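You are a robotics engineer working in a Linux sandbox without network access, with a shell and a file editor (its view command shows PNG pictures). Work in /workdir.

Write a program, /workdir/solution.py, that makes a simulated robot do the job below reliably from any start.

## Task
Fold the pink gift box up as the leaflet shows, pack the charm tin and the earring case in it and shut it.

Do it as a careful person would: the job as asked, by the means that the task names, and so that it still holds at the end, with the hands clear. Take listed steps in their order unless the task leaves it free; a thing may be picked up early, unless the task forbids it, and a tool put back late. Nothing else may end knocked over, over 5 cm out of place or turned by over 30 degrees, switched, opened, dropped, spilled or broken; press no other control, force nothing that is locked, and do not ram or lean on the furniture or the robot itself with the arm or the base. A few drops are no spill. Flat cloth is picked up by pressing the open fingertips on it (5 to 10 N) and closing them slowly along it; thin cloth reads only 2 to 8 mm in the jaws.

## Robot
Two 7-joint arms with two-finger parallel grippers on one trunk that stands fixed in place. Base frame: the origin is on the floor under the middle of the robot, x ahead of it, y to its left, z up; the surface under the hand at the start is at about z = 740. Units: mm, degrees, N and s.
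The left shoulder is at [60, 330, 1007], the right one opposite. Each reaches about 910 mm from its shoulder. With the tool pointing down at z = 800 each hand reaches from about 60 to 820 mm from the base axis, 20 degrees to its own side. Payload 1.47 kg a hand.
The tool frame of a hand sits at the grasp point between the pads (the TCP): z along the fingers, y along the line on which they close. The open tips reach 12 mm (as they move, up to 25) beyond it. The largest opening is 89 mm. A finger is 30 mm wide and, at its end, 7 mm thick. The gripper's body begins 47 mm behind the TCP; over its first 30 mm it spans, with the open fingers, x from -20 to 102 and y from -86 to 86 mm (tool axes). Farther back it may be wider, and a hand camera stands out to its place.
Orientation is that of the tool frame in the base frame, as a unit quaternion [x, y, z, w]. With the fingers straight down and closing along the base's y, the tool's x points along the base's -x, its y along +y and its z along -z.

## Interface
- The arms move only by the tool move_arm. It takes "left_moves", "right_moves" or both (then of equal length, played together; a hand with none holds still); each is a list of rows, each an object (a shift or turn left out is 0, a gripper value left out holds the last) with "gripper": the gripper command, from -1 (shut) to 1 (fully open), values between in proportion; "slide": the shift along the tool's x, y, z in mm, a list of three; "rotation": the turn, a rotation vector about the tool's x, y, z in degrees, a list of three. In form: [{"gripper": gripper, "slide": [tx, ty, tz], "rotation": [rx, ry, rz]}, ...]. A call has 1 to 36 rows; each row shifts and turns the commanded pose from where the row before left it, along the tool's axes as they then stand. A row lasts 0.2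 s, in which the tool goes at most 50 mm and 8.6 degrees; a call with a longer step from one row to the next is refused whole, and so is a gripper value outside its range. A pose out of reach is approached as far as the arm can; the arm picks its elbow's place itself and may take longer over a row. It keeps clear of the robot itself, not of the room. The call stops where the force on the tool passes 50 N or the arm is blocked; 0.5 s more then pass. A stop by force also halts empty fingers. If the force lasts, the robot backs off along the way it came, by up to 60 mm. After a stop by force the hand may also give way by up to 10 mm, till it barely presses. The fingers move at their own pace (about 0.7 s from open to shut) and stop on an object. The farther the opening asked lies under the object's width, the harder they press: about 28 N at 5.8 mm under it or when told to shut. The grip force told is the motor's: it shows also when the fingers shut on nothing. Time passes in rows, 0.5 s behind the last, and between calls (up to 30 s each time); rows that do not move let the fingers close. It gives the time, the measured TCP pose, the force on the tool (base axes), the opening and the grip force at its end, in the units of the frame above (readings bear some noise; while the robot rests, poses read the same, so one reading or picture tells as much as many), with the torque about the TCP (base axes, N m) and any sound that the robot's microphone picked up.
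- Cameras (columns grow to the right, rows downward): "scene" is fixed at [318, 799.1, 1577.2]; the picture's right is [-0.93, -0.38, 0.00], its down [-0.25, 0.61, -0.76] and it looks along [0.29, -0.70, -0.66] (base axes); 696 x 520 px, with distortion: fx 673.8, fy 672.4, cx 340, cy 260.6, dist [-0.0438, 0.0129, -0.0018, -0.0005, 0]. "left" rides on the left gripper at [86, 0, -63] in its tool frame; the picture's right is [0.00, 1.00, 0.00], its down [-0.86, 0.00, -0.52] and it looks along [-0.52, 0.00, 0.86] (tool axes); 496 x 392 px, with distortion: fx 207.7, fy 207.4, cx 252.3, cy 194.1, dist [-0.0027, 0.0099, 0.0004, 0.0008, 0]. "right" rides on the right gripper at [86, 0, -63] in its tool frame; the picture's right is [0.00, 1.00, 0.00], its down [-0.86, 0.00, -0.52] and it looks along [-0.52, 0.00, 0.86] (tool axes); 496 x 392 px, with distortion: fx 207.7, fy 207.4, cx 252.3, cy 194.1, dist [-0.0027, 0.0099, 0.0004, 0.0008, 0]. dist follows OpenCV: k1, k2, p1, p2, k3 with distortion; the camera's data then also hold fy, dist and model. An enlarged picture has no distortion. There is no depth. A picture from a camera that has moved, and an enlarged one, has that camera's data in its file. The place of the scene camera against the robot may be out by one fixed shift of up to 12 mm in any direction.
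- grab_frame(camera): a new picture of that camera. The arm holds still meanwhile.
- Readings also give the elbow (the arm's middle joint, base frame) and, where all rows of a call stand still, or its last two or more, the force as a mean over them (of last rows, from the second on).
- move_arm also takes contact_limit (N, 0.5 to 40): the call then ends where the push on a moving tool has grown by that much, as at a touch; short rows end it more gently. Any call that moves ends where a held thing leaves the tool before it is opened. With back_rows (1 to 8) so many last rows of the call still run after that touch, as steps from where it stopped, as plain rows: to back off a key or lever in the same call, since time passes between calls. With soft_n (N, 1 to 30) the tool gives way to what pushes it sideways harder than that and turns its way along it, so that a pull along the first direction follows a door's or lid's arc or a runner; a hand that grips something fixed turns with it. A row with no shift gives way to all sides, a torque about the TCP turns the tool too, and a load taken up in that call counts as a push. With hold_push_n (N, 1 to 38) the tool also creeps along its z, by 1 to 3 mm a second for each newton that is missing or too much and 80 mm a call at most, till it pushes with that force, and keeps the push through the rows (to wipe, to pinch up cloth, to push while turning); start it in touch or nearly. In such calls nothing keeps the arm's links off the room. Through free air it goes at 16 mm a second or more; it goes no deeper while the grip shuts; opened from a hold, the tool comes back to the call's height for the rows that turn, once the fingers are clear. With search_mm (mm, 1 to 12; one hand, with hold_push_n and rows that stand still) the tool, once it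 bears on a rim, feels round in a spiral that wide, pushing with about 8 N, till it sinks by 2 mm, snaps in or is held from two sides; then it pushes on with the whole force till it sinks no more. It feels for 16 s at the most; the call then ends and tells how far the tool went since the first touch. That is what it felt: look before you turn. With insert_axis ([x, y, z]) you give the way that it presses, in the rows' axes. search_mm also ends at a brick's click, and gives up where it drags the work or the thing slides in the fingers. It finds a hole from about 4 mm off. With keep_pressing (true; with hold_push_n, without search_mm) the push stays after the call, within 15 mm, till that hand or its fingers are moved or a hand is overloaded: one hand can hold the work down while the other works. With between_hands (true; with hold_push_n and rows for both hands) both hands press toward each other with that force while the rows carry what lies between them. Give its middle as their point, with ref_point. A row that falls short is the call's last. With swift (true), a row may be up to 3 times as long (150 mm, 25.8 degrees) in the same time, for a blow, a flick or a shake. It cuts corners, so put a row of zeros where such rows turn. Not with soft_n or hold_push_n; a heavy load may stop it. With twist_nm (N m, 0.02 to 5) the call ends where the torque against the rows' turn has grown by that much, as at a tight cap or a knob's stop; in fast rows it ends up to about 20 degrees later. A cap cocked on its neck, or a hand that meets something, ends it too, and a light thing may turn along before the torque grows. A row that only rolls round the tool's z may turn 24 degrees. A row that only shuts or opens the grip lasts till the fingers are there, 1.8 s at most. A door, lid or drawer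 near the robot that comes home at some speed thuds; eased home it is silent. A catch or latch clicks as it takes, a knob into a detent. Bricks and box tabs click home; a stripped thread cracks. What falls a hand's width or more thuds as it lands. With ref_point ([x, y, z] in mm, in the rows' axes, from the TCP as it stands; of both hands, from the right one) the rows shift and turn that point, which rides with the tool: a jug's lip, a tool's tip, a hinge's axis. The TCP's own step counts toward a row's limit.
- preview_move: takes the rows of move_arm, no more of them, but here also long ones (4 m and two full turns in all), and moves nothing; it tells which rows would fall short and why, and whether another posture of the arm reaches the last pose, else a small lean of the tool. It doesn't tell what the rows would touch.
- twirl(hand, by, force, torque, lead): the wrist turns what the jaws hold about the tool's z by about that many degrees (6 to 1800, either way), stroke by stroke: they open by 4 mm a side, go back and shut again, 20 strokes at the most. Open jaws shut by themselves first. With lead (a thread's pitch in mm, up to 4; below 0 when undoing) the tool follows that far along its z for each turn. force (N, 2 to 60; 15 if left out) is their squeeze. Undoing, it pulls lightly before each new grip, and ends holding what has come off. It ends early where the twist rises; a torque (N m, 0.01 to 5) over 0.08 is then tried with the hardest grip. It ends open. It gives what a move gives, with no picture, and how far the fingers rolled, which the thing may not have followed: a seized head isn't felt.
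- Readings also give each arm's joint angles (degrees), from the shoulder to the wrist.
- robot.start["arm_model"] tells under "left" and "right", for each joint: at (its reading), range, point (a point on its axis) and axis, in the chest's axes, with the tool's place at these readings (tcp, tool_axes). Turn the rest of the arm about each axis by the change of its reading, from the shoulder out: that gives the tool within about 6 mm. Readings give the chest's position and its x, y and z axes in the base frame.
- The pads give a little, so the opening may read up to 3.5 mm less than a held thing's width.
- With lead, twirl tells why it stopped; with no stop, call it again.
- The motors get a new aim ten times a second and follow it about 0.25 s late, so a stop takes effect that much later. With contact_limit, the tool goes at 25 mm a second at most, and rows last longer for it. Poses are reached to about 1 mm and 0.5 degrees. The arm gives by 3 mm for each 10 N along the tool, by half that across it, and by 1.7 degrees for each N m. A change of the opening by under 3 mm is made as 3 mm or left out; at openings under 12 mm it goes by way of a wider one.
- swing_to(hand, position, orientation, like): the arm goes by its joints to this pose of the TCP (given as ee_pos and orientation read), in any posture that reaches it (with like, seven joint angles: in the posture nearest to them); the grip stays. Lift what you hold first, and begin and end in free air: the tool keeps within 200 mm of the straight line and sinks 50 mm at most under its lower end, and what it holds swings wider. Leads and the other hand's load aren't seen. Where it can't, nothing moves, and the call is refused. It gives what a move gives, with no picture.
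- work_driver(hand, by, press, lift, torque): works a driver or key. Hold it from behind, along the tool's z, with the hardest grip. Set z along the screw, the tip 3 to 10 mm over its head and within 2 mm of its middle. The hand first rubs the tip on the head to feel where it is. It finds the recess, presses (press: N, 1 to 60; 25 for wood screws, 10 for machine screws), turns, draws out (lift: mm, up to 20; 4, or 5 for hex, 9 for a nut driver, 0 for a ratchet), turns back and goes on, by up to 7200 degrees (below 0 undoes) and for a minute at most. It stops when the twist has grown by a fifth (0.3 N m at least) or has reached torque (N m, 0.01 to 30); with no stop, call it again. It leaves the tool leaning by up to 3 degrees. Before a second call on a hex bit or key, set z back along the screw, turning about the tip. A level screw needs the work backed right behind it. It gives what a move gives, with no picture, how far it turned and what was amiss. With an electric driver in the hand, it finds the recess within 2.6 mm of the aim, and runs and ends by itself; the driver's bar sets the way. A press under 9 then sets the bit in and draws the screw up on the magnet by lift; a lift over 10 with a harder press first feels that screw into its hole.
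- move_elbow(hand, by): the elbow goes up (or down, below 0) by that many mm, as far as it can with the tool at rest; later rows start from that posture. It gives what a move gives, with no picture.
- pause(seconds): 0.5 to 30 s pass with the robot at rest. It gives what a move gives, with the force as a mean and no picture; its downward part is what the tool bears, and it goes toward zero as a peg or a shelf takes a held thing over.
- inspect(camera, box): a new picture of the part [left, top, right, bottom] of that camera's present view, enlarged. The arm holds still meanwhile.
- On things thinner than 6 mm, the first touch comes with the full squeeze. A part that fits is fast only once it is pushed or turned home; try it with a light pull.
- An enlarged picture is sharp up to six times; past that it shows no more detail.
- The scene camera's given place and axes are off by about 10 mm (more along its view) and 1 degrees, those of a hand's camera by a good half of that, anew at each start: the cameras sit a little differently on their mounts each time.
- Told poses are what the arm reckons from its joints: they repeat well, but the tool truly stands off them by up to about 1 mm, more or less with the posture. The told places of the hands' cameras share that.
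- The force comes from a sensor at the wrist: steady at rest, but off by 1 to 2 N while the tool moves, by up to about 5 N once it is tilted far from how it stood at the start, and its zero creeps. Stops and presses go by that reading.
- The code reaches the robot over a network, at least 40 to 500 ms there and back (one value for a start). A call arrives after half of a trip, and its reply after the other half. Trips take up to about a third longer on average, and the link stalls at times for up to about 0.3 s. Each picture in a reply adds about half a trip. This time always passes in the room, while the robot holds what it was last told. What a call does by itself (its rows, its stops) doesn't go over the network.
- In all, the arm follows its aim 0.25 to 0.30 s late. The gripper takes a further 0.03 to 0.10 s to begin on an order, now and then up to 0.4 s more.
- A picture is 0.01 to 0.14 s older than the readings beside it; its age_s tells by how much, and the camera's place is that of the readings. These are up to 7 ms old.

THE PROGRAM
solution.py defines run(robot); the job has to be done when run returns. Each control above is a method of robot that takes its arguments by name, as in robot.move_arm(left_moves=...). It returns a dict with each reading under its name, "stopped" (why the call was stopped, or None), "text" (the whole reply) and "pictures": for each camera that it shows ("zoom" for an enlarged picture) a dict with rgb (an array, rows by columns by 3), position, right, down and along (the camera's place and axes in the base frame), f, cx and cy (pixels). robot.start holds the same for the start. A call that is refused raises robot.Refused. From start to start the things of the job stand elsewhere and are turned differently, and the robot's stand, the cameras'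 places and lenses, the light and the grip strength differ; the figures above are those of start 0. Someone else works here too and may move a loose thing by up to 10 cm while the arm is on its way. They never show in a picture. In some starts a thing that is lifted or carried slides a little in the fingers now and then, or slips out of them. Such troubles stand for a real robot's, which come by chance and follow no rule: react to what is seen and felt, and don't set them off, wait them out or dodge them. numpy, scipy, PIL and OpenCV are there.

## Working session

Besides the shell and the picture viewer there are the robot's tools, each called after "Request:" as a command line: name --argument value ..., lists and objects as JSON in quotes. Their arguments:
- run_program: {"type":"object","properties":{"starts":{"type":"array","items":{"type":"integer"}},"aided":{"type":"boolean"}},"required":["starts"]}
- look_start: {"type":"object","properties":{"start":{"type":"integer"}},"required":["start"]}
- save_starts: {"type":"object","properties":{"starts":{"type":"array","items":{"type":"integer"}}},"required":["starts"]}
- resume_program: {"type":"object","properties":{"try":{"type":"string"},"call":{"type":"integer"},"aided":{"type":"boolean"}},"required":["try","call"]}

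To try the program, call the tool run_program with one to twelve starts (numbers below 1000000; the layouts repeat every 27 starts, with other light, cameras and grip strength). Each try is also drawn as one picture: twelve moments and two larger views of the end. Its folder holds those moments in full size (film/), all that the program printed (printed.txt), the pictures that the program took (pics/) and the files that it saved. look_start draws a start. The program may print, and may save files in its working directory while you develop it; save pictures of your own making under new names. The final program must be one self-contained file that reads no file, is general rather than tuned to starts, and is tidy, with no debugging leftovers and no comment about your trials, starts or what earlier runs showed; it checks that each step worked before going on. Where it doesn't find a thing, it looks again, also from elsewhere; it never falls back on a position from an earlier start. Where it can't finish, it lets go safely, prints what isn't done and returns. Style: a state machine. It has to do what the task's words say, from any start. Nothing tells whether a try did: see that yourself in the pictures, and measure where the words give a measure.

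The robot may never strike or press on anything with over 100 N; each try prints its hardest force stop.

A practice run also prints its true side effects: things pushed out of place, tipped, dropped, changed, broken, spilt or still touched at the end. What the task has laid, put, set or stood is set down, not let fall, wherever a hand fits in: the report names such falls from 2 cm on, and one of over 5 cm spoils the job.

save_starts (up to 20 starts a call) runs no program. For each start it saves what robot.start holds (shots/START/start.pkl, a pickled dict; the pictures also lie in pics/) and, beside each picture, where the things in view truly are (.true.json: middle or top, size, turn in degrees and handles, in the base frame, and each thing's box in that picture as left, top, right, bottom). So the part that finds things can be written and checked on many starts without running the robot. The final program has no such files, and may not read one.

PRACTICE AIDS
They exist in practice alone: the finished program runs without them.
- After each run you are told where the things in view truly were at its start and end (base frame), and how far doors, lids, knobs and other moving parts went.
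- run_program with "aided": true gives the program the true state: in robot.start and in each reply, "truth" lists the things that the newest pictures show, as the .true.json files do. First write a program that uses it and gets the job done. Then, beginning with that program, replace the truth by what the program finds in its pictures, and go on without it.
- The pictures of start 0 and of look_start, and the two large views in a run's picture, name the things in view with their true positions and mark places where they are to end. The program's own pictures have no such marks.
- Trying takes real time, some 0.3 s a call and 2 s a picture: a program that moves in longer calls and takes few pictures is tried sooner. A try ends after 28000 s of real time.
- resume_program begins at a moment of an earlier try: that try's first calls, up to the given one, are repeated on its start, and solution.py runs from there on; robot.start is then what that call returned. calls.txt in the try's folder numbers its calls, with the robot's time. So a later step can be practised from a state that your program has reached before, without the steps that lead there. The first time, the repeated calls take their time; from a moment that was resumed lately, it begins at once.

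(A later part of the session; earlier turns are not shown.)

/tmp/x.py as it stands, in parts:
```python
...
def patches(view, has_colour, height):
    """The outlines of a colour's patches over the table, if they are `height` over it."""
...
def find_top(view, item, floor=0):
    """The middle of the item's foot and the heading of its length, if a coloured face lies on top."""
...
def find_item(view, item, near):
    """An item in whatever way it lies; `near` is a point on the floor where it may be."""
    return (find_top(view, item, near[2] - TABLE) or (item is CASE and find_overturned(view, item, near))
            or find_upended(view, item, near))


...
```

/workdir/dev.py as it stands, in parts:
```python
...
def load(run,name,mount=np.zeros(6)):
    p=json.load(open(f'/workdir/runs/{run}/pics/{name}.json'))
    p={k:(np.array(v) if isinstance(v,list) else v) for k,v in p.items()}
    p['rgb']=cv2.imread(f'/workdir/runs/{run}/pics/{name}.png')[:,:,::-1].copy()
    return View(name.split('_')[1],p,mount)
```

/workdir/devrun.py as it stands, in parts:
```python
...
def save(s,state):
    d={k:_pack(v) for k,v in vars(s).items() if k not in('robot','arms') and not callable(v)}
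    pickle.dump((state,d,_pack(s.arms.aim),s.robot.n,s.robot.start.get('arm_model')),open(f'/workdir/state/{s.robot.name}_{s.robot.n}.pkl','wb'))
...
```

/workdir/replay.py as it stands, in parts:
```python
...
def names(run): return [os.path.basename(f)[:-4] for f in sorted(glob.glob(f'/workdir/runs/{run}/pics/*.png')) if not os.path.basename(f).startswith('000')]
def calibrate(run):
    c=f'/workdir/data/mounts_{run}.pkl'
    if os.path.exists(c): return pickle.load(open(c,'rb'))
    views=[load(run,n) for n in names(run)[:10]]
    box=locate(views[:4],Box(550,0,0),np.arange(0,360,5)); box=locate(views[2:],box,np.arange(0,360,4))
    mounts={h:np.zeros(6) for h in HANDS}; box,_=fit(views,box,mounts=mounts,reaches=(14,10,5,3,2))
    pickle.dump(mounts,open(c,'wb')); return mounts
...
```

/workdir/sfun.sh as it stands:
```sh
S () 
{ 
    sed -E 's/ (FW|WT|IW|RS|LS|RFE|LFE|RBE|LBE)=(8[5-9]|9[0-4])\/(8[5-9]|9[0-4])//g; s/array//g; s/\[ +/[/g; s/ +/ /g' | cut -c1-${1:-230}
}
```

```bash
cd /workdir; . ./sfun.sh; for n in 104 109 107; do echo "--- $n"; sed -n '/== raise_back_wall/,$p' logs/$n.txt | sed -E 's/\| true.*//' | S 210; done
```

```text
--- 104
250 == raise_back_wall -> pack_tin 
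257 take[('charm', ([700.5, 333.1]), 3.7, [701.0, 332.0, 749.0]), ('earri', ([656.4, -353. ]), 4.9, [655.0, -351.0, 748.0])] l[195.1 353.6 1. ] F[-0.5 -0.8 -0.3] oF[0.6 0.1 0.7] w50.2 
262 offset_in_hand[1. 0. -0.] l[162.9 -0.4 66.5] F[-0. -1.1 -0.4] oF[0.4 -0. 0.6] w50.2 
263 !! DROP charm tin (108, 3)
265 pack_tin TROUBLE the charm tin is not in the fingers 
270 look 0.90 
272 search[('charm', ([613.4, -20.4]), 12.0, [609.0, -20.0, 764.0]), ('earri', ([656.4, -353. ]), 4.9, [655.0, -351.0, 748.0])] 
272 recover 
274 stop stopped in row 14 (left hand): the force on the tool changed
276 stroke[('charm', ([664.7, -20.6]), inf, [672.0, -22.0, 748.0]), ('earri', ([656.4, -353. ]), 4.9, [655.0, -351.0, 748.0])] l[163.2 0.3 72.5] F[-0.5 -0.8 -0.1] oF[0.5 0.1 0.6] w0.0 
278 search[('charm', ([672.3, -21.4]), 0.8, [672.0, -22.0, 748.0]), ('earri', ([656.4, -353. ]), 4.9, [655.0, -351.0, 748.0])] 
287 stop stopped in row 7 (left hand): the force on the tool changed 
289 set_down[('charm', ([669., 57.]), inf, [670.0, 56.0, 748.0]), ('earri', ([656.4, -353. ]), 4.9, [655.0, -351.0, 748.0])] l[167.3 78.2 78.7] F[-0.5 -0.8 -0.4] oF[0.5 -0.2 0.7] w72.9 
294 take[('charm', ([668.8, 55.6]), 3.6, [669.0, 55.0, 749.0]), ('earri', ([656.4, -353. ]), 4.9, [655.0, -351.0, 748.0])] l[165.9 77.8 4. ] F[-0.5 -0.7 -0.2] oF[0.7 -0. 0.8] w49.5 
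299 offset_in_hand[-1.7 0. -0. ] l[164.9 0.4 69.5] F[-0.3 -0.8 -0.7] oF[0.6 0. 0.8] w49.5 
300 !! DROP charm tin (75, 3)
302 pack_tin TROUBLE the charm tin is not in the fingers 
307 look 0.92 
309 search[('charm', ([566.7, -18.9]), 12.0, [567.0, -19.0, 768.0]), ('earri', ([656.4, -353. ]), 4.9, [655.0, -351.0, 748.0])] 
309 recover 
314 press r[-1. -73.5 49.1] F[-2.8 -0.6 23.6] oF[-0.4 -0.6 -0.6] w0.0 
315 look 0.94 
317 stop stopped in row 9 (left hand): the force on the tool changed 
319 stroke[('charm', ([540.5, -19.2]), inf, [538.0, -18.0, 751.0]), ('earri', ([656.4, -353. ]), 4.9, [655.0, -351.0, 748.0])] l[32.9 2.7 110.2] F[-0.6 -0.4 -0.1] oF[0.6 0. 1.7] w0.0 
323 look 0.93 
325 search[('charm', ([537.3, -21. ]), 10.4, [538.0, -18.0, 751.0]), ('earri', ([656.4, -353. ]), 4.9, [655.0, -351.0, 748.0])] 
325 stroke_into_place 
325 == pack_tin -> pack_case 
332 take[('charm', ([537.3, -21. ]), 10.4, [538.0, -18.0, 751.0]), ('earri', ([653.6, -352. ]), 4.9, [654.0, -352.0, 749.0])] r[152.6 -329.7 3.8] F[0.3 -0.2 0.9] oF[-0.5 -0.5 -0.3] w45.2 
336 offset_in_hand[-0.3 0. 0. ] r[-30.5 -139.7 70.2] F[0.5 0. 0.4] oF[0. -0.7 -0.5] w45.2 
337 !! DROP earring case (-31, -93)
339 pack_case TROUBLE the earring case is not in the fingers 
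344 look 0.91 
348 search[('charm', ([537.3, -21. ]), 10.4, [538.0, -18.0, 751.0]), ('earri', ([474. , -114.5]), 2.2, [473.0, -114.0, 748.0])] 
348 recover 
350 stop stopped in row 14 (right hand): the force on the tool change
352 stroke[('charm', ([537.3, -21. ]), 10.4, [538.0, -18.0, 751.0]), ('earri', ([473.7, -168.1]), inf, [475.0, -167.0, 748.0])] r[-29.8 -148.2 73.3] F[0.3 -0.1 0.9] oF[-0.6 -0.6 -0.4] w0.0 
354 search[('charm', ([537.3, -21. ]), 10.4, [538.0, -18.0, 751.0]), ('earri', ([475.4, -168.1]), 2.3, [475.0, -167.0, 748.0])] 
359 take[('charm', ([537.3, -21. ]), 10.4, [538.0, -18.0, 751.0]), ('earri', ([474.9, -168.7]), 3.2, [475.0, -169.0, 749.0])] r[-27.2 -148. 4.1] F[0.4 0. 1. ] oF[-0.4 -0.7 -0.5] w45.2 
363 offset_in_hand[-2.4 0. 0. ] r[-30.8 -139.7 70. ] F[0.4 -0.1 0.3] oF[-0.4 -0.6 -0.3] w45.2 
364 !! DROP earring case (-31, -55)
366 pack_case TROUBLE the earring case is not in the fingers 
371 look 0.92 
375 search[('charm', ([537.3, -21. ]), 10.4, [538.0, -18.0, 751.0]), ('earri', ([472.1, -37.2]), 0, [472.0, -37.0, 751.0])] 
375 recover 
380 press r[-1.1 -73.7 49.3] F[-1.6 0.7 24.7] oF[-0.3 -0.6 -0.6] w0.0 
381 look 0.88 
383 stop stopped in row 14 (left hand): the force on the tool changed
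385 stroke[('charm', ([537.3, -21. ]), 10.4, [540.0, -5.0, 751.0]), ('earri', ([472.6, -18.6]), inf, [476.0, -23.0, 751.0])] l[-31.2 3.5 76.9] F[-0.5 -0.6 -0.4] oF[0.6 0.2 0.9] w0.0 
389 look 0.82 
393 search[('charm', ([537.3, -21. ]), 10.4, [540.0, -5.0, 751.0]), ('earri', ([476.6, -23.6]), 0, [476.0, -23.0, 751.0])] 
393 stroke_into_place 
393 == pack_case -> check_contents 
395 search[('charm', ([543.1, -17.2]), 12.0, [540.0, -5.0, 751.0]), ('earri', ([476.6, -23.6]), 0, [476.0, -23.0, 751.0])] 
397 search[('charm', ([543.1, -17.2]), 12.0, [540.0, -5.0, 751.0]), ('earri', ([476.6, -23.6]), 0, [476.0, -23.0, 751.0])] 
402 press r[-2.1 -72.3 49.8] F[-3.8 -0. 24.4] oF[-0.2 -0.5 -0.5] w0.0 
403 look 0.83 
405 stop stopped in row 14 (left hand): the force on the tool changed
407 stroke[('charm', ([543.9, -5.8]), inf, [543.0, 2.0, 751.0]), ('earri', ([476.6, -23.6]), 0, [476.0, -23.0, 751.0])] l[37.3 2.6 76.5] F[-0.4 -0.4 -0.1] oF[0.3 0. 2. ] w0.0 
411 look 0.83 
413 search[('charm', ([542.8, -3.8]), 12.0, [543.0, 2.0, 751.0]), ('earri', ([476.6, -23.6]), 0, [476.0, -23.0, 751.0])] 
413 stroke_into_place 
418 press r[-2.2 -72.3 49.6] F[-1.5 0.2 23.7] oF[-0.6 -0.6 -0.5] w0.0 
419 look 0.81 
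421 stop stopped in row 14 (left hand): the force on the tool changed
423 stroke[('charm', ([544.3, -5.3]), inf, [546.0, 1.0, 751.0]), ('earri', ([476.6, -23.6]), 0, [477.0, -22.0, 751.0])] l[37.6 3.5 76.9] F[-0.5 -0.3 -0.2] oF[0.6 0.2 1.7] w0.0 
427 look 0.83 
429 search[('charm', ([546.3, -5.2]), 12.0, [546.0, 1.0, 751.0]), ('earri', ([476.6, -23.6]), 0, [477.0, -22.0, 751.0])] 
429 stroke_into_place 
434 press r[-0.5 -72.1 49.6] F[-3.3 0.1 24. ] oF[-0.3 -0.2 -0.5] w0.0 
435 look 0.83 
437 stop stopped in row 14 (left hand): the force on the tool changed
439 stroke[('charm', ([544.7, -4.6]), inf, [546.0, 1.0, 751.0]), ('earri', ([476.6, -23.6]), 0, [477.0, -22.0, 751.0])] l[38.1 2.4 77.3] F[-0.4 -0.3 0. ] oF[0.3 0.3 2.1] w0.0 
443 look 0.32 
445 search[('charm', ([546. , -4.7]), 12.0, [546.0, 1.0, 751.0]), ('earri', ([476.6, -23.6]), 0, [477.0, -22.0, 751.0])] 
445 stroke_into_place 
445 check_contents TROUBLE the charm tin does not lie in its place 
450 look 0.80 
450 recover 
452 search[('charm', ([546.1, -4.6]), 12.0, [546.0, 1.0, 751.0]), ('earri', ([476.6, -23.6]), 0, [477.0, -22.0, 751.0])] 
456 search[('charm', ([546.1, -4.6]), 12.0, [546.0, 1.0, 751.0]), ('earri', ([477.6, -22.6]), 0, [477.0, -22.0, 751.0])] 
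461 press r[-2. -72.7 49.5] F[-3. 0.1 25.5] oF[-0.4 -0.5 -0.2] w0.0 
462 look 0.83 
464 stop stopped in row 14 (left hand): the force on the tool changed
466 stroke[('charm', ([545. , -4.4]), inf, [547.0, 1.0, 751.0]), ('earri', ([477.6, -22.6]), 0, [478.0, -21.0, 751.0])] l[39. 2.9 77.5] F[-0.6 -0.2 -0.2] oF[0.4 0.3 2. ] w0.0 
470 look 0.27 
472 search[('charm', ([546.9, -5.5]), 12.0, [547.0, 1.0, 751.0]), ('earri', ([477.6, -22.6]), 0, [478.0, -21.0, 751.0])] 
472 stroke_into_place 
477 press r[-0.7 -72.4 49.7] F[-2.2 0.1 23.2] oF[-0.6 -0.4 -0.1] w0.0 
478 look 0.84 
480 stop stopped in row 14 (left hand): the force on the tool changed
482 stroke[('charm', ([546. , -4.2]), inf, [547.0, 1.0, 751.0]), ('earri', ([477.6, -22.6]), 0, [478.0, -21.0, 751.0])] l[37.2 1.5 79.1] F[-0.8 -0.2 -0.1] oF[0.5 0.1 2.2] w0.0 
486 look 0.93 
488 search[('charm', ([547.8, -5.1]), 12.0, [547.0, 1.0, 751.0]), ('earri', ([477.6, -22.6]), 0, [478.0, -21.0, 751.0])] 
488 stroke_into_place 
493 press r[-0.6 -71.5 50.2] F[-1.9 0.2 23. ] oF[-0.5 -0.3 -0.3] w0.0 
494 look 0.92 
496 stop stopped in row 14 (left hand): the force on the tool changed
498 stroke[('charm', ([545.8, -3.6]), inf, [547.0, 1.0, 751.0]), ('earri', ([477.6, -22.6]), 0, [479.0, -21.0, 751.0])] l[38. 3.2 75.9] F[-0.7 -0.4 -0.2] oF[0.6 0.1 2.2] w0.0 
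502 look 0.91 
504 search[('charm', ([547.6, -4.5]), 12.0, [547.0, 1.0, 751.0]), ('earri', ([477.6, -22.6]), 0, [479.0, -21.0, 751.0])] 
504 stroke_into_place 
504 check_contents TROUBLE the charm tin does not lie in its place 
509 look 0.92 
509 recover 
511 search[('charm', ([548.6, -3.9]), 12.0, [547.0, 1.0, 751.0]), ('earri', ([477.6, -22.6]), 0, [479.0, -21.0, 751.0])] 
515 search[('charm', ([548.6, -3.9]), 12.0, [547.0, 1.0, 751.0]), ('earri', ([479.6, -20.6]), 0, [479.0, -21.0, 751.0])] 
520 press r[-0.3 -72.2 49.9] F[-2.9 -1.4 23.9] oF[-0.3 -0.5 -0.8] w0.0 
521 look 0.94 
523 stop stopped in row 14 (left hand): the force on the tool changed
525 stroke[('charm', ([546.4, -3. ]), inf, [547.0, 2.0, 751.0]), ('earri', ([479.6, -20.6]), 0, [479.0, -20.0, 751.0])] l[38.7 0.2 74.9] F[-0.6 -0.6 -0.3] oF[0.6 0.4 2.5] w0.0 
529 look 0.94 
531 search[('charm', ([547.8, -3.9]), 12.0, [547.0, 2.0, 751.0]), ('earri', ([479.6, -20.6]), 0, [479.0, -20.0, 751.0])] 
531 stroke_into_place 
536 press r[-3.3 -71.7 49.6] F[-3.6 0.4 25. ] oF[-0.2 -0.6 -0.6] w0.0 
537 look 0.92 
539 stop stopped in row 14 (left hand): the force on the tool changed
541 stroke[('charm', ([546.7, -2.7]), inf, [549.0, 2.0, 751.0]), ('earri', ([479.6, -20.6]), 0, [480.0, -20.0, 751.0])] l[38.2 2.6 78.7] F[-0.3 -0.4 -0.1] oF[0.4 0.4 2.4] w0.0 
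545 look 0.93 
547 search[('charm', ([550.1, -3.4]), 12.0, [549.0, 2.0, 751.0]), ('earri', ([479.6, -20.6]), 0, [480.0, -20.0, 751.0])] 
547 stroke_into_place 
552 press r[-0. -74.1 48.8] F[-1.8 0.2 22.9] oF[-0.2 -0.5 -0.4] w0.0 
553 look 0.94 
555 stop stopped in row 14 (left hand): the force on the tool changed
557 stroke[('charm', ([547.2, -2.8]), inf, [549.0, 2.0, 751.0]), ('earri', ([479.6, -20.6]), 0, [480.0, -20.0, 751.0])] l[37.9 2.6 76. ] F[-0.1 -0.4 0. ] oF[0.3 0.3 2.1] w0.0 
561 look 0.92 
563 search[('charm', ([549.8, -3.6]), 12.0, [549.0, 2.0, 751.0]), ('earri', ([479.6, -20.6]), 0, [480.0, -20.0, 751.0])] 
563 stroke_into_place 
563 check_contents TROUBLE the charm tin does not lie in its place 
568 look 0.95 
568 recover 
570 search[('charm', ([549.8, -4.1]), 12.0, [549.0, 2.0, 751.0]), ('earri', ([479.6, -20.6]), 0, [480.0, -20.0, 751.0])] 
574 search[('charm', ([549.8, -4.1]), 12.0, [549.0, 2.0, 751.0]), ('earri', ([480.6, -19.6]), 0, [480.0, -20.0, 751.0])] 
579 press r[-2.1 -73.1 49.1] F[-3.6 0.3 24.4] oF[-0.1 -0.5 -0.2] w0.0 
580 look 0.92 
582 stop stopped in row 14 (left hand): the force on the tool changed
584 stroke[('charm', ([548. , -2.1]), inf, [549.0, 3.0, 751.0]), ('earri', ([480.6, -19.6]), 0, [481.0, -19.0, 751.0])] l[36.9 2.9 77.7] F[-0.2 -0.5 0.1] oF[0.2 0.3 2.4] w0.0 
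588 look 0.95 
590 search[('charm', ([549.3, -2.8]), 12.0, [549.0, 3.0, 751.0]), ('earri', ([480.6, -19.6]), 0, [481.0, -19.0, 751.0])] 
590 stroke_into_place 
595 press r[0.2 -72. 49.8] F[-2.3 -0.4 24. ] oF[-0.2 -0.3 -0.3] w0.0 
596 look 0.92 
598 stop stopped in row 14 (left hand): the force on the tool changed
600 stroke[('charm', ([548.1, -1.5]), inf, [550.0, 3.0, 751.0]), ('earri', ([480.6, -19.6]), 0, [481.0, -19.0, 751.0])] l[38.1 3.8 79.3] F[-0.1 -0.2 0.2] oF[0.4 0.3 2.8] w0.0 
604 look 0.94 
606 search[('charm', ([550.9, -2.5]), 12.0, [550.0, 3.0, 751.0]), ('earri', ([480.6, -19.6]), 0, [481.0, -19.0, 751.0])] 
606 stroke_into_place 
611 press r[0.2 -71.9 49.9] F[-2.4 -0.2 25.5] oF[0.3 -0.3 -0.2] w0.0 
612 look 0.93 
614 stop stopped in row 14 (left hand): the force on the tool changed
616 stroke[('charm', ([548.4, -1.3]), inf, [549.0, 5.0, 751.0]), ('earri', ([480.6, -19.6]), 0, [482.0, -17.0, 751.0])] l[37.7 1.8 75.1] F[-0.1 -0.3 0.1] oF[0.7 0.4 1.7] w0.0 
620 look 0.91 
622 search[('charm', ([549.6, -0.7]), 12.0, [549.0, 5.0, 751.0]), ('earri', ([480.6, -19.6]), 0, [482.0, -17.0, 751.0])] 
622 stroke_into_place 
622 check_contents TROUBLE the charm tin does not lie in its place 
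625 end t=1526 Mon Dec 28 00:07:20 2026 
--- 109
233 == raise_back_wall -> pack_tin 
240 take[('charm', ([506.4, 394.4]), 3.7, [508.0, 394.0, 749.0]), ('earri', ([552. , -322.2]), 2.6, [551.0, -321.0, 748.0])] l[6.1 416.5 3.8] F[-0.3 0. 0.1] oF[0.3 0.4 -0.8] w50.2 
245 offset_in_hand[-1.4 -0. -0. ] l[163.4 -1.4 70. ] F[-0.4 -0.3 -0.6] oF[0.3 0.2 -1. ] w50.2 
246 !! DROP charm tin (85, 3)
248 pack_tin TROUBLE the charm tin is not in the fingers 
253 look 0.92 
255 search[('charm', ([596.9, -20.7]), 12.0, [593.0, -21.0, 765.0]), ('earri', ([552. , -322.2]), 2.6, [551.0, -321.0, 748.0])] 
255 recover 
257 stop stopped in row 9 (left hand): the force on the tool changed 
259 stroke[('charm', ([662.4, -20.9]), inf, [603.0, -22.0, 748.0]), ('earri', ([552. , -322.2]), 2.6, [551.0, -321.0, 748.0])] l[169.7 2.4 54.7] F[-0.5 -0.3 0. ] oF[0.1 -0.1 -0.5] w0.0 
263 search[('charm', ([602.1, -22.1]), 6.2, [603.0, -22.0, 748.0]), ('earri', ([552. , -322.2]), 2.6, [551.0, -321.0, 748.0])] 
265 stop stopped in row 14 (left hand): the force on the tool changed
267 stroke[('charm', ([662.4, -22.3]), inf, [662.0, -23.0, 748.0]), ('earri', ([552. , -322.2]), 2.6, [551.0, -321.0, 748.0])] l[162. 0.8 73.1] F[-0.6 0.1 -0.1] oF[0.2 0.2 -0.5] w0.0 
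269 search[('charm', ([661. , -22.8]), 7.7, [662.0, -23.0, 748.0]), ('earri', ([552. , -322.2]), 2.6, [551.0, -321.0, 748.0])] 
274 take[('charm', ([662.6, -23.5]), 6.8, [663.0, -23.0, 749.0]), ('earri', ([552. , -322.2]), 2.6, [551.0, -321.0, 748.0])] l[162. 0.4 4.3] F[-0.4 -0.3 -0.1] oF[0. -0.1 -0.3] w50.2 
279 offset_in_hand[0. -0. 0.] l[164.7 -0.4 70. ] F[-0.3 -0.1 -0.4] oF[0. -0.1 -0.3] w50.2 
280 !! DROP charm tin (80, 3)
282 pack_tin TROUBLE the charm tin is not in the fingers 
287 look 0.93 
289 search[('charm', ([583.1, -21.8]), 12.0, [589.0, -22.0, 765.0]), ('earri', ([552. , -322.2]), 2.6, [551.0, -321.0, 748.0])] 
289 recover 
291 stop stopped in row 9 (left hand): the force on the tool changed 
294 stroke[('charm', ([655.6, -24.1]), inf, [604.0, -24.0, 748.0]), ('earri', ([552. , -322.2]), 2.6, [551.0, -321.0, 748.0])] l[178.2 0.2 56.6] F[-0.4 0.1 -0.1] oF[0. -0.2 -0.1] w0.0 
298 search[('charm', ([605. , -24.5]), 4.6, [604.0, -24.0, 748.0]), ('earri', ([552. , -322.2]), 2.6, [551.0, -321.0, 748.0])] 
299 !! left hand out of reach, approached as far as the arm can: row 11 (row 11: the arm would meet the other arm; short by 28.
299 stroke TROUBLE a pose is out of reach 
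299 take TROUBLE a pose is out of reach 
299 pack_tin TROUBLE a pose is out of reach 
306 look 0.93 
306 recover 
308 stop stopped in row 14 (left hand): the force on the tool changed
310 stroke[('charm', ([655. , -26.2]), inf, [652.0, -28.0, 748.0]), ('earri', ([552. , -322.2]), 2.6, [551.0, -321.0, 748.0])] l[160.7 1.2 72.3] F[-0.5 -0.2 -0.1] oF[0.1 0.2 -0.2] w0.0 
314 search[('charm', ([651.7, -27.8]), 0.6, [652.0, -28.0, 748.0]), ('earri', ([552. , -322.2]), 2.6, [551.0, -321.0, 748.0])] 
315 !! left hand out of reach, approached as far as the arm can: row 10 (row 10: the arm would meet the other arm; short by 4.0
315 take TROUBLE a pose is out of reach 
315 pack_tin TROUBLE a pose is out of reach 
321 end t=748 Sun Dec 27 23:47:16 2026 
--- 107
246 == raise_back_wall -> pack_tin 
253 take[('charm', ([550.1, 378.9]), 4.3, [552.0, 380.0, 749.0]), ('earri', ([505.8, -381.5]), 2.1, [505.0, -381.0, 748.0])] l[48.2 401.9 3.3] F[-0.1 0.7 0.3] oF[-0.3 -0.3 -0.3] w50.2 
258 offset_in_hand[-1.7 -0. 0. ] l[165. -0.4 69.1] F[0.2 0.7 -0.4] oF[-0.3 -0.4 -0.5] w50.2 
259 !! DROP charm tin (100, 3)
261 pack_tin TROUBLE the charm tin is not in the fingers 
266 look 0.94 
272 search[('charm', ([670.1, -28.7]), 12.0, [666.0, -20.0, 748.0]), ('earri', ([505.8, -381.5]), 2.1, [505.0, -381.0, 748.0])] 
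272 recover 
283 stop stopped in row 7 (left hand): the force on the tool changed 
285 set_down[('charm', ([665.4, 44.3]), inf, [665.0, 45.0, 749.0]), ('earri', ([505.8, -381.5]), 2.1, [505.0, -381.0, 748.0])] l[163.3 65.5 78. ] F[0.1 0.5 0.2] oF[-0.2 -0.4 -0.5] w72.3 
290 take[('charm', ([665.7, 43.9]), 5.7, [665.0, 45.0, 749.0]), ('earri', ([505.8, -381.5]), 2.1, [505.0, -381.0, 748.0])] l[162.2 66.1 3.9] F[0. 0.3 0.4] oF[-0.4 -0.4 -0.5] w50.2 
295 offset_in_hand[0. 0. -0.] l[164.3 -0.1 70.2] F[0. 0.6 0. ] oF[-0.4 -0.5 -0.3] w50.2 
296 !! DROP charm tin (60, 3)
298 pack_tin TROUBLE the charm tin is not in the fingers 
303 look 0.92 
305 search[('charm', ([550.9, -19.5]), 12.0, [548.0, -20.0, 768.0]), ('earri', ([505.8, -381.5]), 2.1, [505.0, -381.0, 748.0])] 
305 recover 
310 press r[-1.2 -72.1 50.8] F[-3.3 0.8 22.4] oF[-0.2 0.3 0.2] w0.0 
311 look 0.94 
313 stop stopped in row 9 (left hand): the force on the tool changed 
315 stroke[('charm', ([541.7, -20.1]), inf, [548.0, -21.0, 768.0]), ('earri', ([505.8, -381.5]), 2.1, [505.0, -381.0, 748.0])] l[37.5 1. 107.7] F[-0.1 0.4 0.2] oF[-0. 0.8 -0.1] w0.0 
319 look 0.92 
321 search[('charm', ([546.9, -20.4]), 12.0, [548.0, -21.0, 768.0]), ('earri', ([505.8, -381.5]), 2.1, [505.0, -381.0, 748.0])] 
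321 stroke_into_place 
326 press r[0.8 -72.8 50.3] F[-2.9 1.1 21.8] oF[-0.3 0.4 0.2] w0.0 
327 look 0.96 
329 stop stopped in row 9 (left hand): the force on the tool changed 
331 stroke[('charm', ([542.2, -19. ]), inf, [549.0, -20.0, 768.0]), ('earri', ([505.8, -381.5]), 2.1, [505.0, -381.0, 748.0])] l[37.6 2.9 108.3] F[-0.3 0.6 0.4] oF[-0.3 0.8 0.5] w0.0 
335 look 0.93 
337 search[('charm', ([547.3, -20.2]), 12.0, [549.0, -20.0, 768.0]), ('earri', ([505.8, -381.5]), 2.1, [505.0, -381.0, 748.0])] 
337 stroke_into_place 
342 press r[0. -73.5 50.1] F[-3.8 0.8 22.7] oF[-0.2 0.3 0.2] w0.0 
343 look 0.95 
345 stop stopped in row 9 (left hand): the force on the tool changed 
347 stroke[('charm', ([542.7, -19.1]), inf, [550.0, -20.0, 768.0]), ('earri', ([505.8, -381.5]), 2.1, [505.0, -381.0, 748.0])] l[38.4 1.9 108.4] F[-0.1 0.6 0.4] oF[-0.1 1. 0.4] w0.0 
351 look 0.94 
353 search[('charm', ([547.7, -19.2]), 12.0, [549.0, -20.0, 768.0]), ('earri', ([505.8, -381.5]), 2.1, [505.0, -381.0, 748.0])] 
353 stroke_into_place 
353 pack_tin TROUBLE the charm tin does not lie in its place 
358 look 0.93 
358 recover 
363 press r[-0.5 -72.5 50.5] F[-3.1 1.4 21. ] oF[-0.1 0.4 0.3] w0.0 
364 look 0.94 
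366 stop stopped in row 9 (left hand): the force on the tool changed 
368 stroke[('charm', ([543.5, -18.3]), inf, [550.0, -19.0, 768.0]), ('earri', ([505.8, -381.5]), 2.1, [505.0, -381.0, 748.0])] l[37.8 2. 108.5] F[-0.3 0.6 0.4] oF[-0. 1.1 0.8] w0.0 
372 look 0.94 
374 search[('charm', ([548.5, -18.8]), 12.0, [550.0, -19.0, 768.0]), ('earri', ([505.8, -381.5]), 2.1, [505.0, -381.0, 748.0])] 
374 stroke_into_place 
379 press r[-1.6 -72.5 50.4] F[-3.2 1.1 21.2] oF[-0.1 0.7 0.3] w0.0 
380 look 0.93 
382 stop stopped in row 9 (left hand): the force on the tool changed 
384 stroke[('charm', ([543.9, -18.2]), inf, [550.0, -19.0, 768.0]), ('earri', ([505.8, -381.5]), 2.1, [505.0, -381.0, 748.0])] l[38.3 2.5 108.5] F[-0.4 0.4 0.5] oF[-0.1 1. 0.8] w0.0 
388 look 0.92 
390 search[('charm', ([548.7, -18.6]), 12.0, [550.0, -19.0, 768.0]), ('earri', ([505.8, -381.5]), 2.1, [505.0, -381.0, 748.0])] 
390 stroke_into_place 
395 press r[-1.4 -71.9 50.4] F[-4. 0.3 23.2] oF[-0.1 0.7 0.3] w0.0 
396 look 0.94 
398 stop stopped in row 9 (left hand): the force on the tool changed 
400 stroke[('charm', ([544.3, -17.2]), inf, [551.0, -18.0, 768.0]), ('earri', ([505.8, -381.5]), 2.1, [505.0, -381.0, 748.0])] l[37.8 2.9 108.5] F[-0.4 0.7 0.2] oF[-0.2 1. 0.8] w0.0 
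404 look 0.93 
406 search[('charm', ([548.9, -18. ]), 12.0, [551.0, -18.0, 768.0]), ('earri', ([505.8, -381.5]), 2.1, [505.0, -381.0, 748.0])] 
406 stroke_into_place 
406 pack_tin TROUBLE the charm tin does not lie in its place 
409 end t=930 Sun Dec 27 23:51:24 2026 
```

```bash
cd /workdir; cat src/f_fold.py
```

```text
# ----------------------------------------------------------------------------------- folding

FRONT, BACK = -1, 1
ELBOW_BACK = [12, -44, 56, 157, 22, 38, 132]


def outer_face(folds, lengths):
    """The end of a chain of panels hinged to the base, on its outer face, and that face's normal.

    Like all sections here it is given as (distance from the base's middle, height)."""
    point, heading = np.array([HALF_DEPTH, CARD / 2]), 0
    for fold, length in zip(folds, lengths):
        heading += fold
        point = point + length * cos_sin(heading)
    normal = cos_sin(heading - 90)
    return point + normal * CARD / 2, normal


def finger_axes(lean):
    """In a section, for a hand that leans outward: the way to the inner finger's back, and up it."""
    return np.array([cos_sin(180 - lean), cos_sin(90 - lean)])


def pad_under(point, lean, up):
    """Where the inner pad's tip is when `point` lies on that finger's back, `up` from its tip."""
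    return point - (13.3, up) @ finger_axes(lean)


def pad_against(point, normal, lean):
    """Where the inner pad's tip is when that finger's foremost corner pushes on a face."""
    corners = np.array([(0, 0), (TIP_THICKNESS, 0), (13.3, 8.5)]) @ finger_axes(lean)
    height = corners @ normal
    weights = np.exp((height.min() - height) / 1.5)
    touch = weights @ corners / weights.sum()
    return point - touch - normal * (height.min() - touch @ normal)


class Folder(Bench):
    """The hand movements that fold the card. It springs back by half, so each fold is overbent."""

    def __init__(self, robot):
        super().__init__(robot)
        self.unloaded = 0.0

    def lift_edge(self, hand, hinge, outward, length):
        """Press a fingertip against the edge of a panel that lies flat and raise it by friction."""
        arms, box = self.arms, self.box
        along = np.cross(outward, Z)
        axes = downward(along * np.sign((box.axes @ along)[0]))

        def at(angle, radius, height):
            c, s = cos_sin(angle)
            return box.pose(hinge + outward * (radius * c + TIP_THICKNESS) + Z * (radius * s + height), axes)

        self.go(hand, at(0, length + 5, 30))
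        arms.move(hand, [at(0, length + 5, 6)] + STILL * 2, step=12)
        unloaded = arms.force(hand)
        for height in np.arange(-1.5, -7, -1.5):
            arms.move(hand, [at(0, length + 5, height)] + STILL * 2, step=4)
            if (arms.force(hand) - unloaded)[2] > 1:
                break
        for radius in (length - 7, length - 8.5, length - 10):
            push = [at(0, part, height) for part in np.linspace(length + 5, radius, 4)] + STILL * 2
            arc = [at(angle, radius, height + 1) for angle in (1, 3, 6, *range(10, 61, 5))]
            arms.move(hand, push + arc + STILL * 2, step=8)
            raised = (arms.force(hand) - unloaded) @ box.axes @ outward > 2.5
            arms.move(hand, [at(60, length + 12, 0)])
            if raised:
                return
            arms.move(hand, [at(20, length + 14, 0), at(0, length + 10, 4)])
        raise Trouble("a panel's edge would not lift")

    def sweep(self, hand, hinge, outward, length, top, back):
        """Push a raised panel over to `top` degrees with the fingers' narrow side and ease it back."""
        def at(angle, gap=0):
            c, s = cos_sin(angle)
            if angle <= 90:
                overlap = max(8, 20 - angle / 7.5)
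                reach, height = length * c + CARD / 2 * s + 3 + gap, length * s - CARD / 2 * c - overlap
            else:
                reach, height = (length - 8) * c + (CARD / 2 + 3) * s, (length - 8) * s - (CARD / 2 + 3) * c
            tip = hinge + outward * (reach + TIP_HALF_WIDTH - TIP_ROUNDING) + Z * (max(height + CARD / 2, 6) - 4)
            return self.box.pose(tip, downward(outward))

        start = at(15, 8)
        self.arms.move(hand, [start._replace(p=start.p + Z * height) for height in (40, 20, 6, 0)]
                       + [at(15, 4), at(15), at(18), at(21), at(25)]
                       + [at(angle) for angle in np.linspace(30, top, int((top - 30) / 7) + 1)] + STILL)
        self.arms.move(hand, [at(angle) for angle in np.linspace(top, back, 6)] + [at(back, 8)])

    def sweep_ear(self, hand, end, top):
        """Push an ear round its upright hinge to `top` degrees, ease it back, and leave it."""
        side = SIDE[hand]

        def at(angle, gap=0, radius=42):
            c, s = cos_sin(angle)
            along, normal = np.array([-side * s, end * c, 0]), np.array([side * c, end * s, 0])
            corner = np.array([side * TIP_HALF_WIDTH * np.clip(4 * c, -1, 1), end * 10 * np.clip(4 * s, 0, 1), 0])
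            hinge = np.array([side * (HALF_WIDTH + 2), end * EAR_HINGE, 14])
            return self.box.pose(hinge + along * radius + normal * (CARD / 2 + gap) + corner, downward(X * side))

        self.go(hand, at(0, 42))
        self.arms.move(hand, [at(0, 28), at(0, 14)] + [at(angle) for angle in np.linspace(0, top, 20)] + STILL)
        self.arms.move(hand, [at(angle) for angle in np.linspace(top, 125, 5)])

    def stand_sides(self):
        """Push both sides upright at once; folding the ears leaves them leaning outward."""
        def at(hand, x):
            return self.box.pose((SIDE[hand] * x, 0, 28), downward(X * SIDE[hand]))

        for hand in HANDS:
            self.go(hand, at(hand, 145))
        upright = HALF_WIDTH + CARD / 2 + TIP_HALF_WIDTH
        self.arms.move_both({hand: [at(hand, upright)] + STILL + [at(hand, 135)] for hand in HANDS}, step=15)

    def astride(self, end, x, pad, lean, opening=SHUT):
        """The pose of a hand that leans over the front or back wall, its inner pad's tip at `pad`."""
        if opening is None:  # the outer finger stays on the wall
            opening = (HALF_DEPTH + 1.5 - pad[0]) / cos_sin(lean)[0]
        reach, height = pad - finger_axes(lean)[0] * opening / 2
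        return self.box.pose((x, end * reach, height), downward(X, (0, end * lean)), opening)

    def on_inner_wall(self, folds, reach, opening=SHUT, lean=25, x=15):
        """The pose with the inner finger on the inner wall, `reach` from its hinge."""
        pad = pad_against(*outer_face(folds, (WALL, WALL_TOP, reach)), lean)
        return self.astride(FRONT, x, pad, lean, opening)

    def reach_front_end(self):
        """Bring the right hand over the front end, close to the trunk, with its wrist off its limit."""
        self.arms.swing(RIGHT, self.astride(FRONT, 15, np.array([175, 150]), 18), ELBOW_BACK)

    def crease_front_wall(self):
        """Reach under the front end, which overhangs the table, and push it up and ease it back."""
        def under(angle, up, gap=(0, 0)):
            edge, _ = outer_face((angle, angle / 12, angle / 12), (WALL, WALL_TOP, INNER_WALL))
            lean = 18 + angle / 8
            return self.astride(FRONT, 15, pad_under(edge, lean, up) + gap, lean)

        wall = np.clip(self.box.folds['front wall'], 0, 45)
        self.go(RIGHT, under(wall, 27, (20, 40)))
        if not self.arms.move(RIGHT, [under(wall, 33, (20, 0)), under(wall, 33, (7, 0))], touch=8):
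            raise Trouble('the finger has not got under the front end')
        lift = [under(angle, 29 - angle / 8) for angle in np.arange(wall, 56, 5)]
        stand = [self.on_inner_wall((angle, 5, 5), 35) for angle in range(60, 91, 5)]
        self.arms.move(RIGHT, [under(wall, 33, (2, 0))] + lift + stand + STILL)
        self.arms.move(RIGHT, [self.on_inner_wall((angle, 0, 0), 35) for angle in range(80, 29, -10)])

    def bear_on_back_ears(self):
        """Press the back ears down with the open left hand: that holds the box with its sides upright."""
        def at(height, opening):
            return self.box.pose((0, EAR_HINGE, height), downward(Y, (0, 12)), opening)

        arms = self.arms
        self.go(LEFT, at(OVER_WALLS, WIDE))
        arms.move(LEFT, [at(64, WIDE)] + STILL * 2, step=10)
        self.unloaded = arms.force(LEFT)[2]
        steps = (59, WIDE), (56, 85), (53, 81), (50, 78), (45, 75), (39, 75), (34, 75), (30, 75)
        arms.move(LEFT, [at(*step) for step in steps for _ in range(3)] + STILL * 2, step=10)
        self.check_back_ears()

    def check_back_ears(self):
        if self.arms.force(LEFT)[2] - self.unloaded < 2:
            raise Trouble('the back ears have slipped from under the fingers')

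    def bend_wall_top(self):
        """Stand the front wall up and bend its top over the ears.

        The finger first slides toward the hinge, so that its friction holds the box down. It then
        works at the inner wall's very end, where the tabs won't dig into the base."""
        arms, on_wall = self.arms, self.on_inner_wall
        stand = [on_wall((wall, 4, 4), min(46, 60 - wall / 5)) for wall in (35, 45, 55, 65, 75, 83, 90)]
        bend = [on_wall((90, top, 8), 41 - top / 4.6) for top in (8, 18, 30, 40, 52)]
        ease = [on_wall((90, 35, 6), 30), on_wall((90, 20, 3), 31)]
        straddle = [on_wall((90, 20, 3), 31 + 15 * part, 4 + 54 * part, x=15 + 30 * part)
                    for part in np.linspace(0, 1, 6)]
        arms.move(RIGHT, stand + STILL + bend + STILL + ease + straddle + STILL * 2)
        steps = (35, 6, 47), (48, 8, 46), (58, 10, 45), (65, 14, 45), (70, 20, 45)
        arms.move(RIGHT, [on_wall((90, top, inner), reach, 58, x=TAB) for top, inner, reach in steps] + STILL * 2)

    def raise_curled_wall(self):
        """Straddle a front end that has sprung back curled, and stand it up with the outer finger."""
        def at(reach, height, lean=25):
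            return self.astride(FRONT, TAB, (reach, height) + finger_axes(lean)[0] * 80, lean, 80)

        self.go(RIGHT, at(135, 90))
        arc = [at(*outer_face([angle], [WALL - 8])[0]) for angle in (35, 45, 55, 65, 75, 83, 89)]
        self.arms.move(RIGHT, [at(135, 20)] + arc + STILL + [at(HALF_DEPTH + 2, 42, 32)]
                       + [self.on_inner_wall((90, 70, 20), 45, 58, x=TAB)] + STILL * 2, step=6, turn=3)

    def pinch_inner_wall(self):
        """Roll the inner wall down into the box, and pinch it against the front wall."""
        arms, on_wall = self.arms, self.on_inner_wall
        steps = (25, 45, 18), (40, 45, 12), (55, 45.5, 5), (66, 46.5, 0), (74, 48.5, 0)
        roll = [on_wall((90, 80, inner), reach, None, lean, TAB) for inner, reach, lean in steps for _ in range(4)]
        arms.move(RIGHT, roll + STILL * 2)
        for height, lean in ((8, 0), (7, -3), (10, 6), (7, -3), (10, 8)):
            arms.move(RIGHT, [self.pinching(gap, height, lean) for gap in (26, 20, 15, 10)] + STILL * 5)
            if arms.width(RIGHT) < 14:
                break
        arms.move(RIGHT, [self.pinching(9.4, 9)] + STILL * 2)
        if not 7.5 < arms.width(RIGHT) < 12:
            raise Trouble('the inner wall is not against the front wall')

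    def pinching(self, gap, height, lean=0):
        return self.astride(FRONT, TAB, np.array([HALF_DEPTH + 1.5 - gap, height]), lean, gap)._replace(opening=SHUT)

    def press_tabs_home(self):
        """Press on the wall top with the left hand, and end the pinch, so that the tabs go down.

        Tabs that have sprung off their slots are pinched back over them under that load."""
        def press_up_to(force):
            for _ in range(14):
                if arms.force(LEFT)[2] - unloaded < force:
                    arms.shift(LEFT, pressing(LEFT, over.p) * 4)

        arms, before = self.arms, self.arms.clicks
        over = on_surface(self.box.place((-50, -63, 60)), self.box.axes @ downward(Y, (-20, 6)))
        arms.move(LEFT, [Pose(arms.aim[LEFT].p + Z * 60)])
        self.go(LEFT, over)
        unloaded = arms.force(LEFT)[2]
        press_up_to(26)
        for _ in range(4):
            arms.grip(RIGHT, 16)
            press_up_to(31)
            if arms.clicks - before >= 2:
                break
            arms.grip(RIGHT, SHUT)
        arms.grip(RIGHT, 60)
        arms.move(LEFT, [over])
        return arms.clicks - before

    def hold_front_wall(self, y):
        c, s = cos_sin(25)
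        self.hold(RIGHT, (0, -HALF_DEPTH - 6 * c, 48.4 - 6 * s), -Y, (0, -25), force=22, y=y)

    def carry_by_front_wall(self, goal):
        def at(box, height, opening):
            return box.pose((25, -63.2, height), downward(X), 9)._replace(opening=opening)

        self.go(RIGHT, at(self.box, 70, 35))
        if not self.arms.move(RIGHT, [at(self.box, 25, 35)], touch=6):
            raise Trouble('the fingers missed the front wall')
        self.arms.grip(RIGHT, SHUT)
        if self.arms.width(RIGHT) < 5:
            raise Trouble('the fingers missed the front wall')
        self.arms.move(RIGHT, [at(goal, 26, SHUT)] + STILL, step=15, turn=5)
        self.box = goal
        self.arms.grip(RIGHT, 35)

    def lift_lid_by_flap(self):
        """Pinch the tuck flap and lift the lid by it, so that a finger can get under the lid."""
        def at(wall, lid, flap, opening=SHUT, reach=18):
            point, normal = outer_face((wall, lid, flap), (WALL, LID, reach))
            y, z = point - normal * CARD / 2
            return self.box.pose((0, y, z), downward(X, (0, 90 - wall - lid - flap)), opening)

        arms, flap = self.arms, self.box.folds['flap'] + 6
        self.go(LEFT, at(0, 0, flap, 40, 90))
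        arms.move(LEFT, [at(0, 0, flap, 40), at(0, 0, flap, 20), at(0, 0, flap)] + STILL * 3, step=20)
        up = (4, 2, 2), (10, 4, 4), (18, 6, 6), (28, 8, 8), (38, 8, 9), (50, 10, 10)
        back = (50, 10, 10), (38, 6, 9), (28, 4, 8), (20, 2, 7)
        arms.move(LEFT, [at(wall, lid, flap - less) for wall, lid, less in up + back] + STILL)
        arms.move(LEFT, [at(20, 2, flap - 7, 40)] * 3 + [at(20, 2, flap - 7, 40, 75)])

    def on_lid(self, wall, lid, reach, opening=SHUT, lean=42, gap=0):
        point, normal = outer_face((wall, lid), (WALL, reach))
        return self.astride(BACK, 0, pad_against(point + normal * gap, normal, lean), lean, opening)

    def crease_back_wall(self):
        """Get a finger under the lid's end, push the back wall upright, and ease it back."""
        def under(wall, lid, up, gap=(0, 0)):
            edge, _ = outer_face((wall, lid), (WALL, LID))
            return self.astride(BACK, 0, pad_under(edge, 42, up) + gap, 42)

        arms = self.arms
        arms.move(LEFT, [Pose(arms.aim[LEFT].p + self.box.axes @ Y * 90), under(12, 0, 26, (50, 60)),
                         under(12, 0, 26, (25, 0)), under(12, 0, 26)])
        arms.move(LEFT, [under(*step) for step in ((16, 2, 26), (22, 4, 25), (30, 6, 24), (38, 7, 22))] + STILL
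                  + [self.on_lid(wall, 10, 108) for wall in (44, 52, 60, 68, 76, 84, 90)] + STILL)
        arms.move(LEFT, [self.on_lid(wall, 0, 108) for wall in range(85, 39, -9)] + [self.on_lid(40, 0, 108, gap=25)])

    def narrow_side_against(self, point, normal):
        """The pose of the right hand, in front of the box, with its narrow side touching a face."""
        inward, up = finger_axes(25) * (-1, 1)
        y, z = point + TIP_ROUNDING * (normal - up) - (TIP_HALF_WIDTH - TIP_ROUNDING) * inward
        return self.box.pose((0, y, z), downward(-Y, (0, -25)))

    def lower_lid(self):
        """Stand the back wall up with the left hand, and bend the lid down from astride that wall."""
        wall = min(self.box.lid_rise(), 35)
        self.go(LEFT, self.on_lid(wall - 8, 0, 108, gap=25))
        stand = [self.on_lid(angle, 8, 108) for angle in np.linspace(wall - 12, 90, 9)]
        bend = [self.on_lid(90, *step) for step in ((17, 100), (22, 88), (28, 76), (36, 66), (45, 58))]
        self.arms.move(LEFT, stand + STILL + bend + STILL)
        self.arms.move(LEFT, [self.on_lid(90, 45, 58, opening) for opening in np.linspace(4, 64, 10)] + STILL * 3
                       + [self.on_lid(90, 52, 58, 70), self.on_lid(90, 58, 58, 73), self.on_lid(90, 58, 58, None)]
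                       + STILL * 2)

    def tuck_flap(self):
        """Bend the flap in behind the front wall with the right hand while the left shuts the lid."""
        def on_flap(lid, flap, reach, gap=0):
            point, normal = outer_face((90, lid, flap), (WALL, LID, reach))
            return self.narrow_side_against(point + normal * gap, normal)

        def in_front(y, z):
            return self.narrow_side_against(np.array([y, z]), np.array([-1, 0]))

        def on_lid(lid, lean=42):
            return self.on_lid(90, lid, 58, None, lean)

        arms, self.held = self.arms, None
        arms.move(RIGHT, [in_front(-68, 56), in_front(-68, 64), in_front(-92, 70), in_front(-96, 105),
                          on_flap(57, 57, 30, 14)] + STILL, step=12)
        steps = (57, 57, 30), (60, 70, 30), (62, 85, 30), (64, 98, 28), (66, 110, 26)
        arms.move_both({LEFT: [on_lid(lid) for lid in (59, 62, 64, 66, 68)] + STILL,
                        RIGHT: [on_flap(*step) for step in steps] + STILL})
        arms.move_both({LEFT: [on_lid(72, 38), on_lid(77, 34)] + STILL,
                        RIGHT: [on_flap(70, 110, 22), on_flap(75, 107, 17)] + STILL})
        arms.move(RIGHT, [in_front(-70, 68), in_front(-85, 75)])
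        arms.move(LEFT, [on_lid(*step) for step in ((82, 28), (87, 22), (90, 18)) for _ in range(4)])
        away = self.box.axes @ Y
        arms.move(LEFT, [Pose(arms.aim[LEFT].p + away * 4 + Z * 10), Pose(arms.aim[LEFT].p + away * 6 + Z * 60)])

    def press_lid_flush(self):
        def at(height):
            return self.box.pose((0, -35, height), downward(X))

        self.go(LEFT, at(OVER_WALLS + 15))
        self.arms.move(LEFT, [at(WALL + 1)] + STILL * 2, touch=10)
        if self.arms.tip(LEFT)[2] > TABLE + WALL + 8:
            raise Trouble('the lid does not go down')
```

```bash
cd /workdir; ls runs | tail -15; ls runs/074_start1/pics | tail -12; cat replay.py; cat t26.py; cat mont.py
```

```text
073_start6
073_start7
073_start8
073_start9
074_start0
074_start1
074_start10
074_start13
074_start16
074_start2
074_start3
074_start4
074_start5
074_start6
074_start7
656_left.json
656_left.png
664_left.json
664_left.png
666_left.json
666_left.png
673_left.json
673_left.png
681_left.json
681_left.png
683_left.json
683_left.png
from dev import *
for f in sorted(glob.glob('/workdir/src/[e-h]_*.py')): exec(open(f).read())
import os
def names(run): return [os.path.basename(f)[:-4] for f in sorted(glob.glob(f'/workdir/runs/{run}/pics/*.png')) if not os.path.basename(f).startswith('000')]
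def calibrate(run):
    c=f'/workdir/data/mounts_{run}.pkl'
    if os.path.exists(c): return pickle.load(open(c,'rb'))
    views=[load(run,n) for n in names(run)[:10]]
    box=locate(views[:4],Box(550,0,0),np.arange(0,360,5)); box=locate(views[2:],box,np.arange(0,360,4))
    mounts={h:np.zeros(6) for h in HANDS}; box,_=fit(views,box,mounts=mounts,reaches=(14,10,5,3,2))
    pickle.dump(mounts,open(c,'wb')); return mounts
class Fake(Job):
    def __init__(s,run): s.mounts=calibrate(run); s.run_=run; s.locked=DOUBLE_WALL
    def go(s,*a): pass
    def view(s,h): return load(s.run_,s.pic,s.mounts[s.pic.split('_')[1]])
from replay import *
for run,item,truth,k in (('073_start1',TIN,(680,-23,740),16),('073_start6',TIN,(675,-18,740),16),('073_start3',TIN,(594,-17,740),11),('073_start7',TIN,(571,-18,742.7),11),('073_start2',CASE,(474,-136,740),22),('073_start4',CASE,(474,-39,742.7),11),('073_start4',TIN,(541,-21,742.7),16),('073_start10',CASE,(476,-134,740),11),('073_start5',CASE,(476,-115,740),14)):
    m=calibrate(run); seen=[]; print(run,item.name)
    for n in names(run)[-k:]:
        v=load(run,n,m[n.split('_')[1]])
        if any(np.linalg.norm(v.eye-e)<15 for e in seen): continue
        seen.append(v.eye); t=time.time(); s=find_item(v,item,np.array(truth,float)+(20,-20,0))
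        print('  ',n,np.round(v.eye-truth),s and (np.round(s.p-truth,1)[:2],round(s.heading),round(s.misfit,1)),'%.1f'%(time.time()-t))
import sys
from PIL import Image
out,cols,*fs=sys.argv[1:]; cols=int(cols); ims=[Image.open(f).convert('RGB') for f in fs]
w=max(i.width for i in ims);h=max(i.height for i in ims)
c=Image.new('RGB',(w*cols,h*((len(ims)+cols-1)//cols)))
for k,i in enumerate(ims): c.paste(i,(k%cols*w,k//cols*h))
if c.width>1600: c=c.resize((1600,c.height*1600//c.width))
c.save('my/'+out+'.png')
```

```bash
cd /workdir; cat > t28.py <<'E'
from replay import *
run='074_start1'; m=calibrate(run)
ns=names(run)
print(ns[-60:])
for n in ns[-6:]:
    v=load(run,n,m[n.split('_')[1]])
    print(n,np.round(v.eye),find_top(v,TIN,CARD),find_item(v,TIN,np.array([549,3,742.7])))
    for col,d in TIN.faces:
        for h in patches(v,col,CARD+17): print('    ',col.__name__,cv2.minAreaRect(h))
E
python t28.py; python - <<'E'
from PIL import Image
i=Image.open('/workdir/runs/074_start1/pics/683_left.png'); i.resize((i.width*3,i.height*3),Image.LANCZOS).crop((400,250,1100,850)).save('/workdir/my/c11a.png')
E
```

```text
['374_left', '378_right', '385_right', '394_left', '398_right', '404_right', '406_right', '413_right', '422_left', '426_right', '432_left', '441_left', '445_right', '447_right', '449_right', '455_left', '464_left', '466_left', '472_left', '481_left', '483_left', '489_left', '497_left', '499_left', '505_left', '507_left', '511_right', '517_left', '525_left', '528_left', '534_left', '542_left', '544_left', '550_left', '559_left', '561_left', '566_left', '568_left', '572_right', '578_left', '587_left', '589_left', '595_left', '603_left', '605_left', '612_left', '620_left', '622_left', '627_left', '629_left', '633_right', '639_left', '648_left', '650_left', '656_left',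 '664_left', '666_left', '673_left', '681_left', '683_left']
656_left [ 554.  140. 1034.] Sighting(p=array([549.67,   2.9 , 742.7 ]), heading=48.145137786865234, misfit=4.398036956787109) Sighting(p=array([549.67,   2.9 , 742.7 ]), heading=48.145137786865234, misfit=4.398036956787109)
     purple ((473.3282775878906, 454.1360778808594), (161.32447814941406, 4.991113662719727), 0.46577122807502747)
     gold ((549.6956787109375, 3.633800506591797), (49.43922805786133, 48.240325927734375), 48.14513397216797)
664_left [ 556.  149. 1033.] Sighting(p=array([550.75,   3.07, 742.7 ]), heading=48.405338287353516, misfit=4.045013427734375) Sighting(p=array([550.75,   3.07, 742.7 ]), heading=48.405338287353516, misfit=4.045013427734375)
     purple ((494.7563171386719, 455.16680908203125), (203.6565399169922, 3.8256661891937256), 0.1950366199016571)
     gold ((550.764892578125, 3.8647613525390625), (49.62354278564453, 48.576778411865234), 48.40534210205078)
666_left [ 585.   -3. 1073.] None Sighting(p=array([550.94,  -2.46, 742.7 ]), heading=150.81914520263672, misfit=12.0)
     gold ((548.34521484375, -2.402454376220703), (36.783748626708984, 48.6844482421875), 60.81916046142578)
673_left [ 556.  139. 1034.] Sighting(p=array([550.66,   2.88, 742.7 ]), heading=49.73615264892578, misfit=4.137065887451172) Sighting(p=array([550.66,   2.88, 742.7 ]), heading=49.73615264892578, misfit=4.137065887451172)
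     purple ((475.15960693359375, 454.2335510253906), (165.92088317871094, 5.706243991851807), 0.8422720432281494)
     gold ((550.6907958984375, 3.6200180053710938), (49.505577087402344, 48.44767379760742), 49.73615264892578)
681_left [ 555.  150. 1034.] Sighting(p=array([550.06,   5.34, 742.7 ]), heading=56.1535530090332, misfit=4.016002655029297) Sighting(p=array([550.06,   5.34, 742.7 ]), heading=56.1535530090332, misfit=4.016002655029297)
     purple ((489.0622863769531, 454.8030090332031), (193.35540771484375, 5.084292411804199), 0.0032577188685536385)
     gold ((550.0828247070312, 6.128871917724609), (49.33960723876953, 48.81800079345703), 56.15355682373047)
683_left [ 585.   -2. 1074.] None Sighting(p=array([549.63,  -0.73, 742.7 ]), heading=149.04486465454102, misfit=12.0)
     gold ((546.9473876953125, -0.6607208251953125), (37.0072135925293, 48.82857894897461), 59.0447998046875)
```

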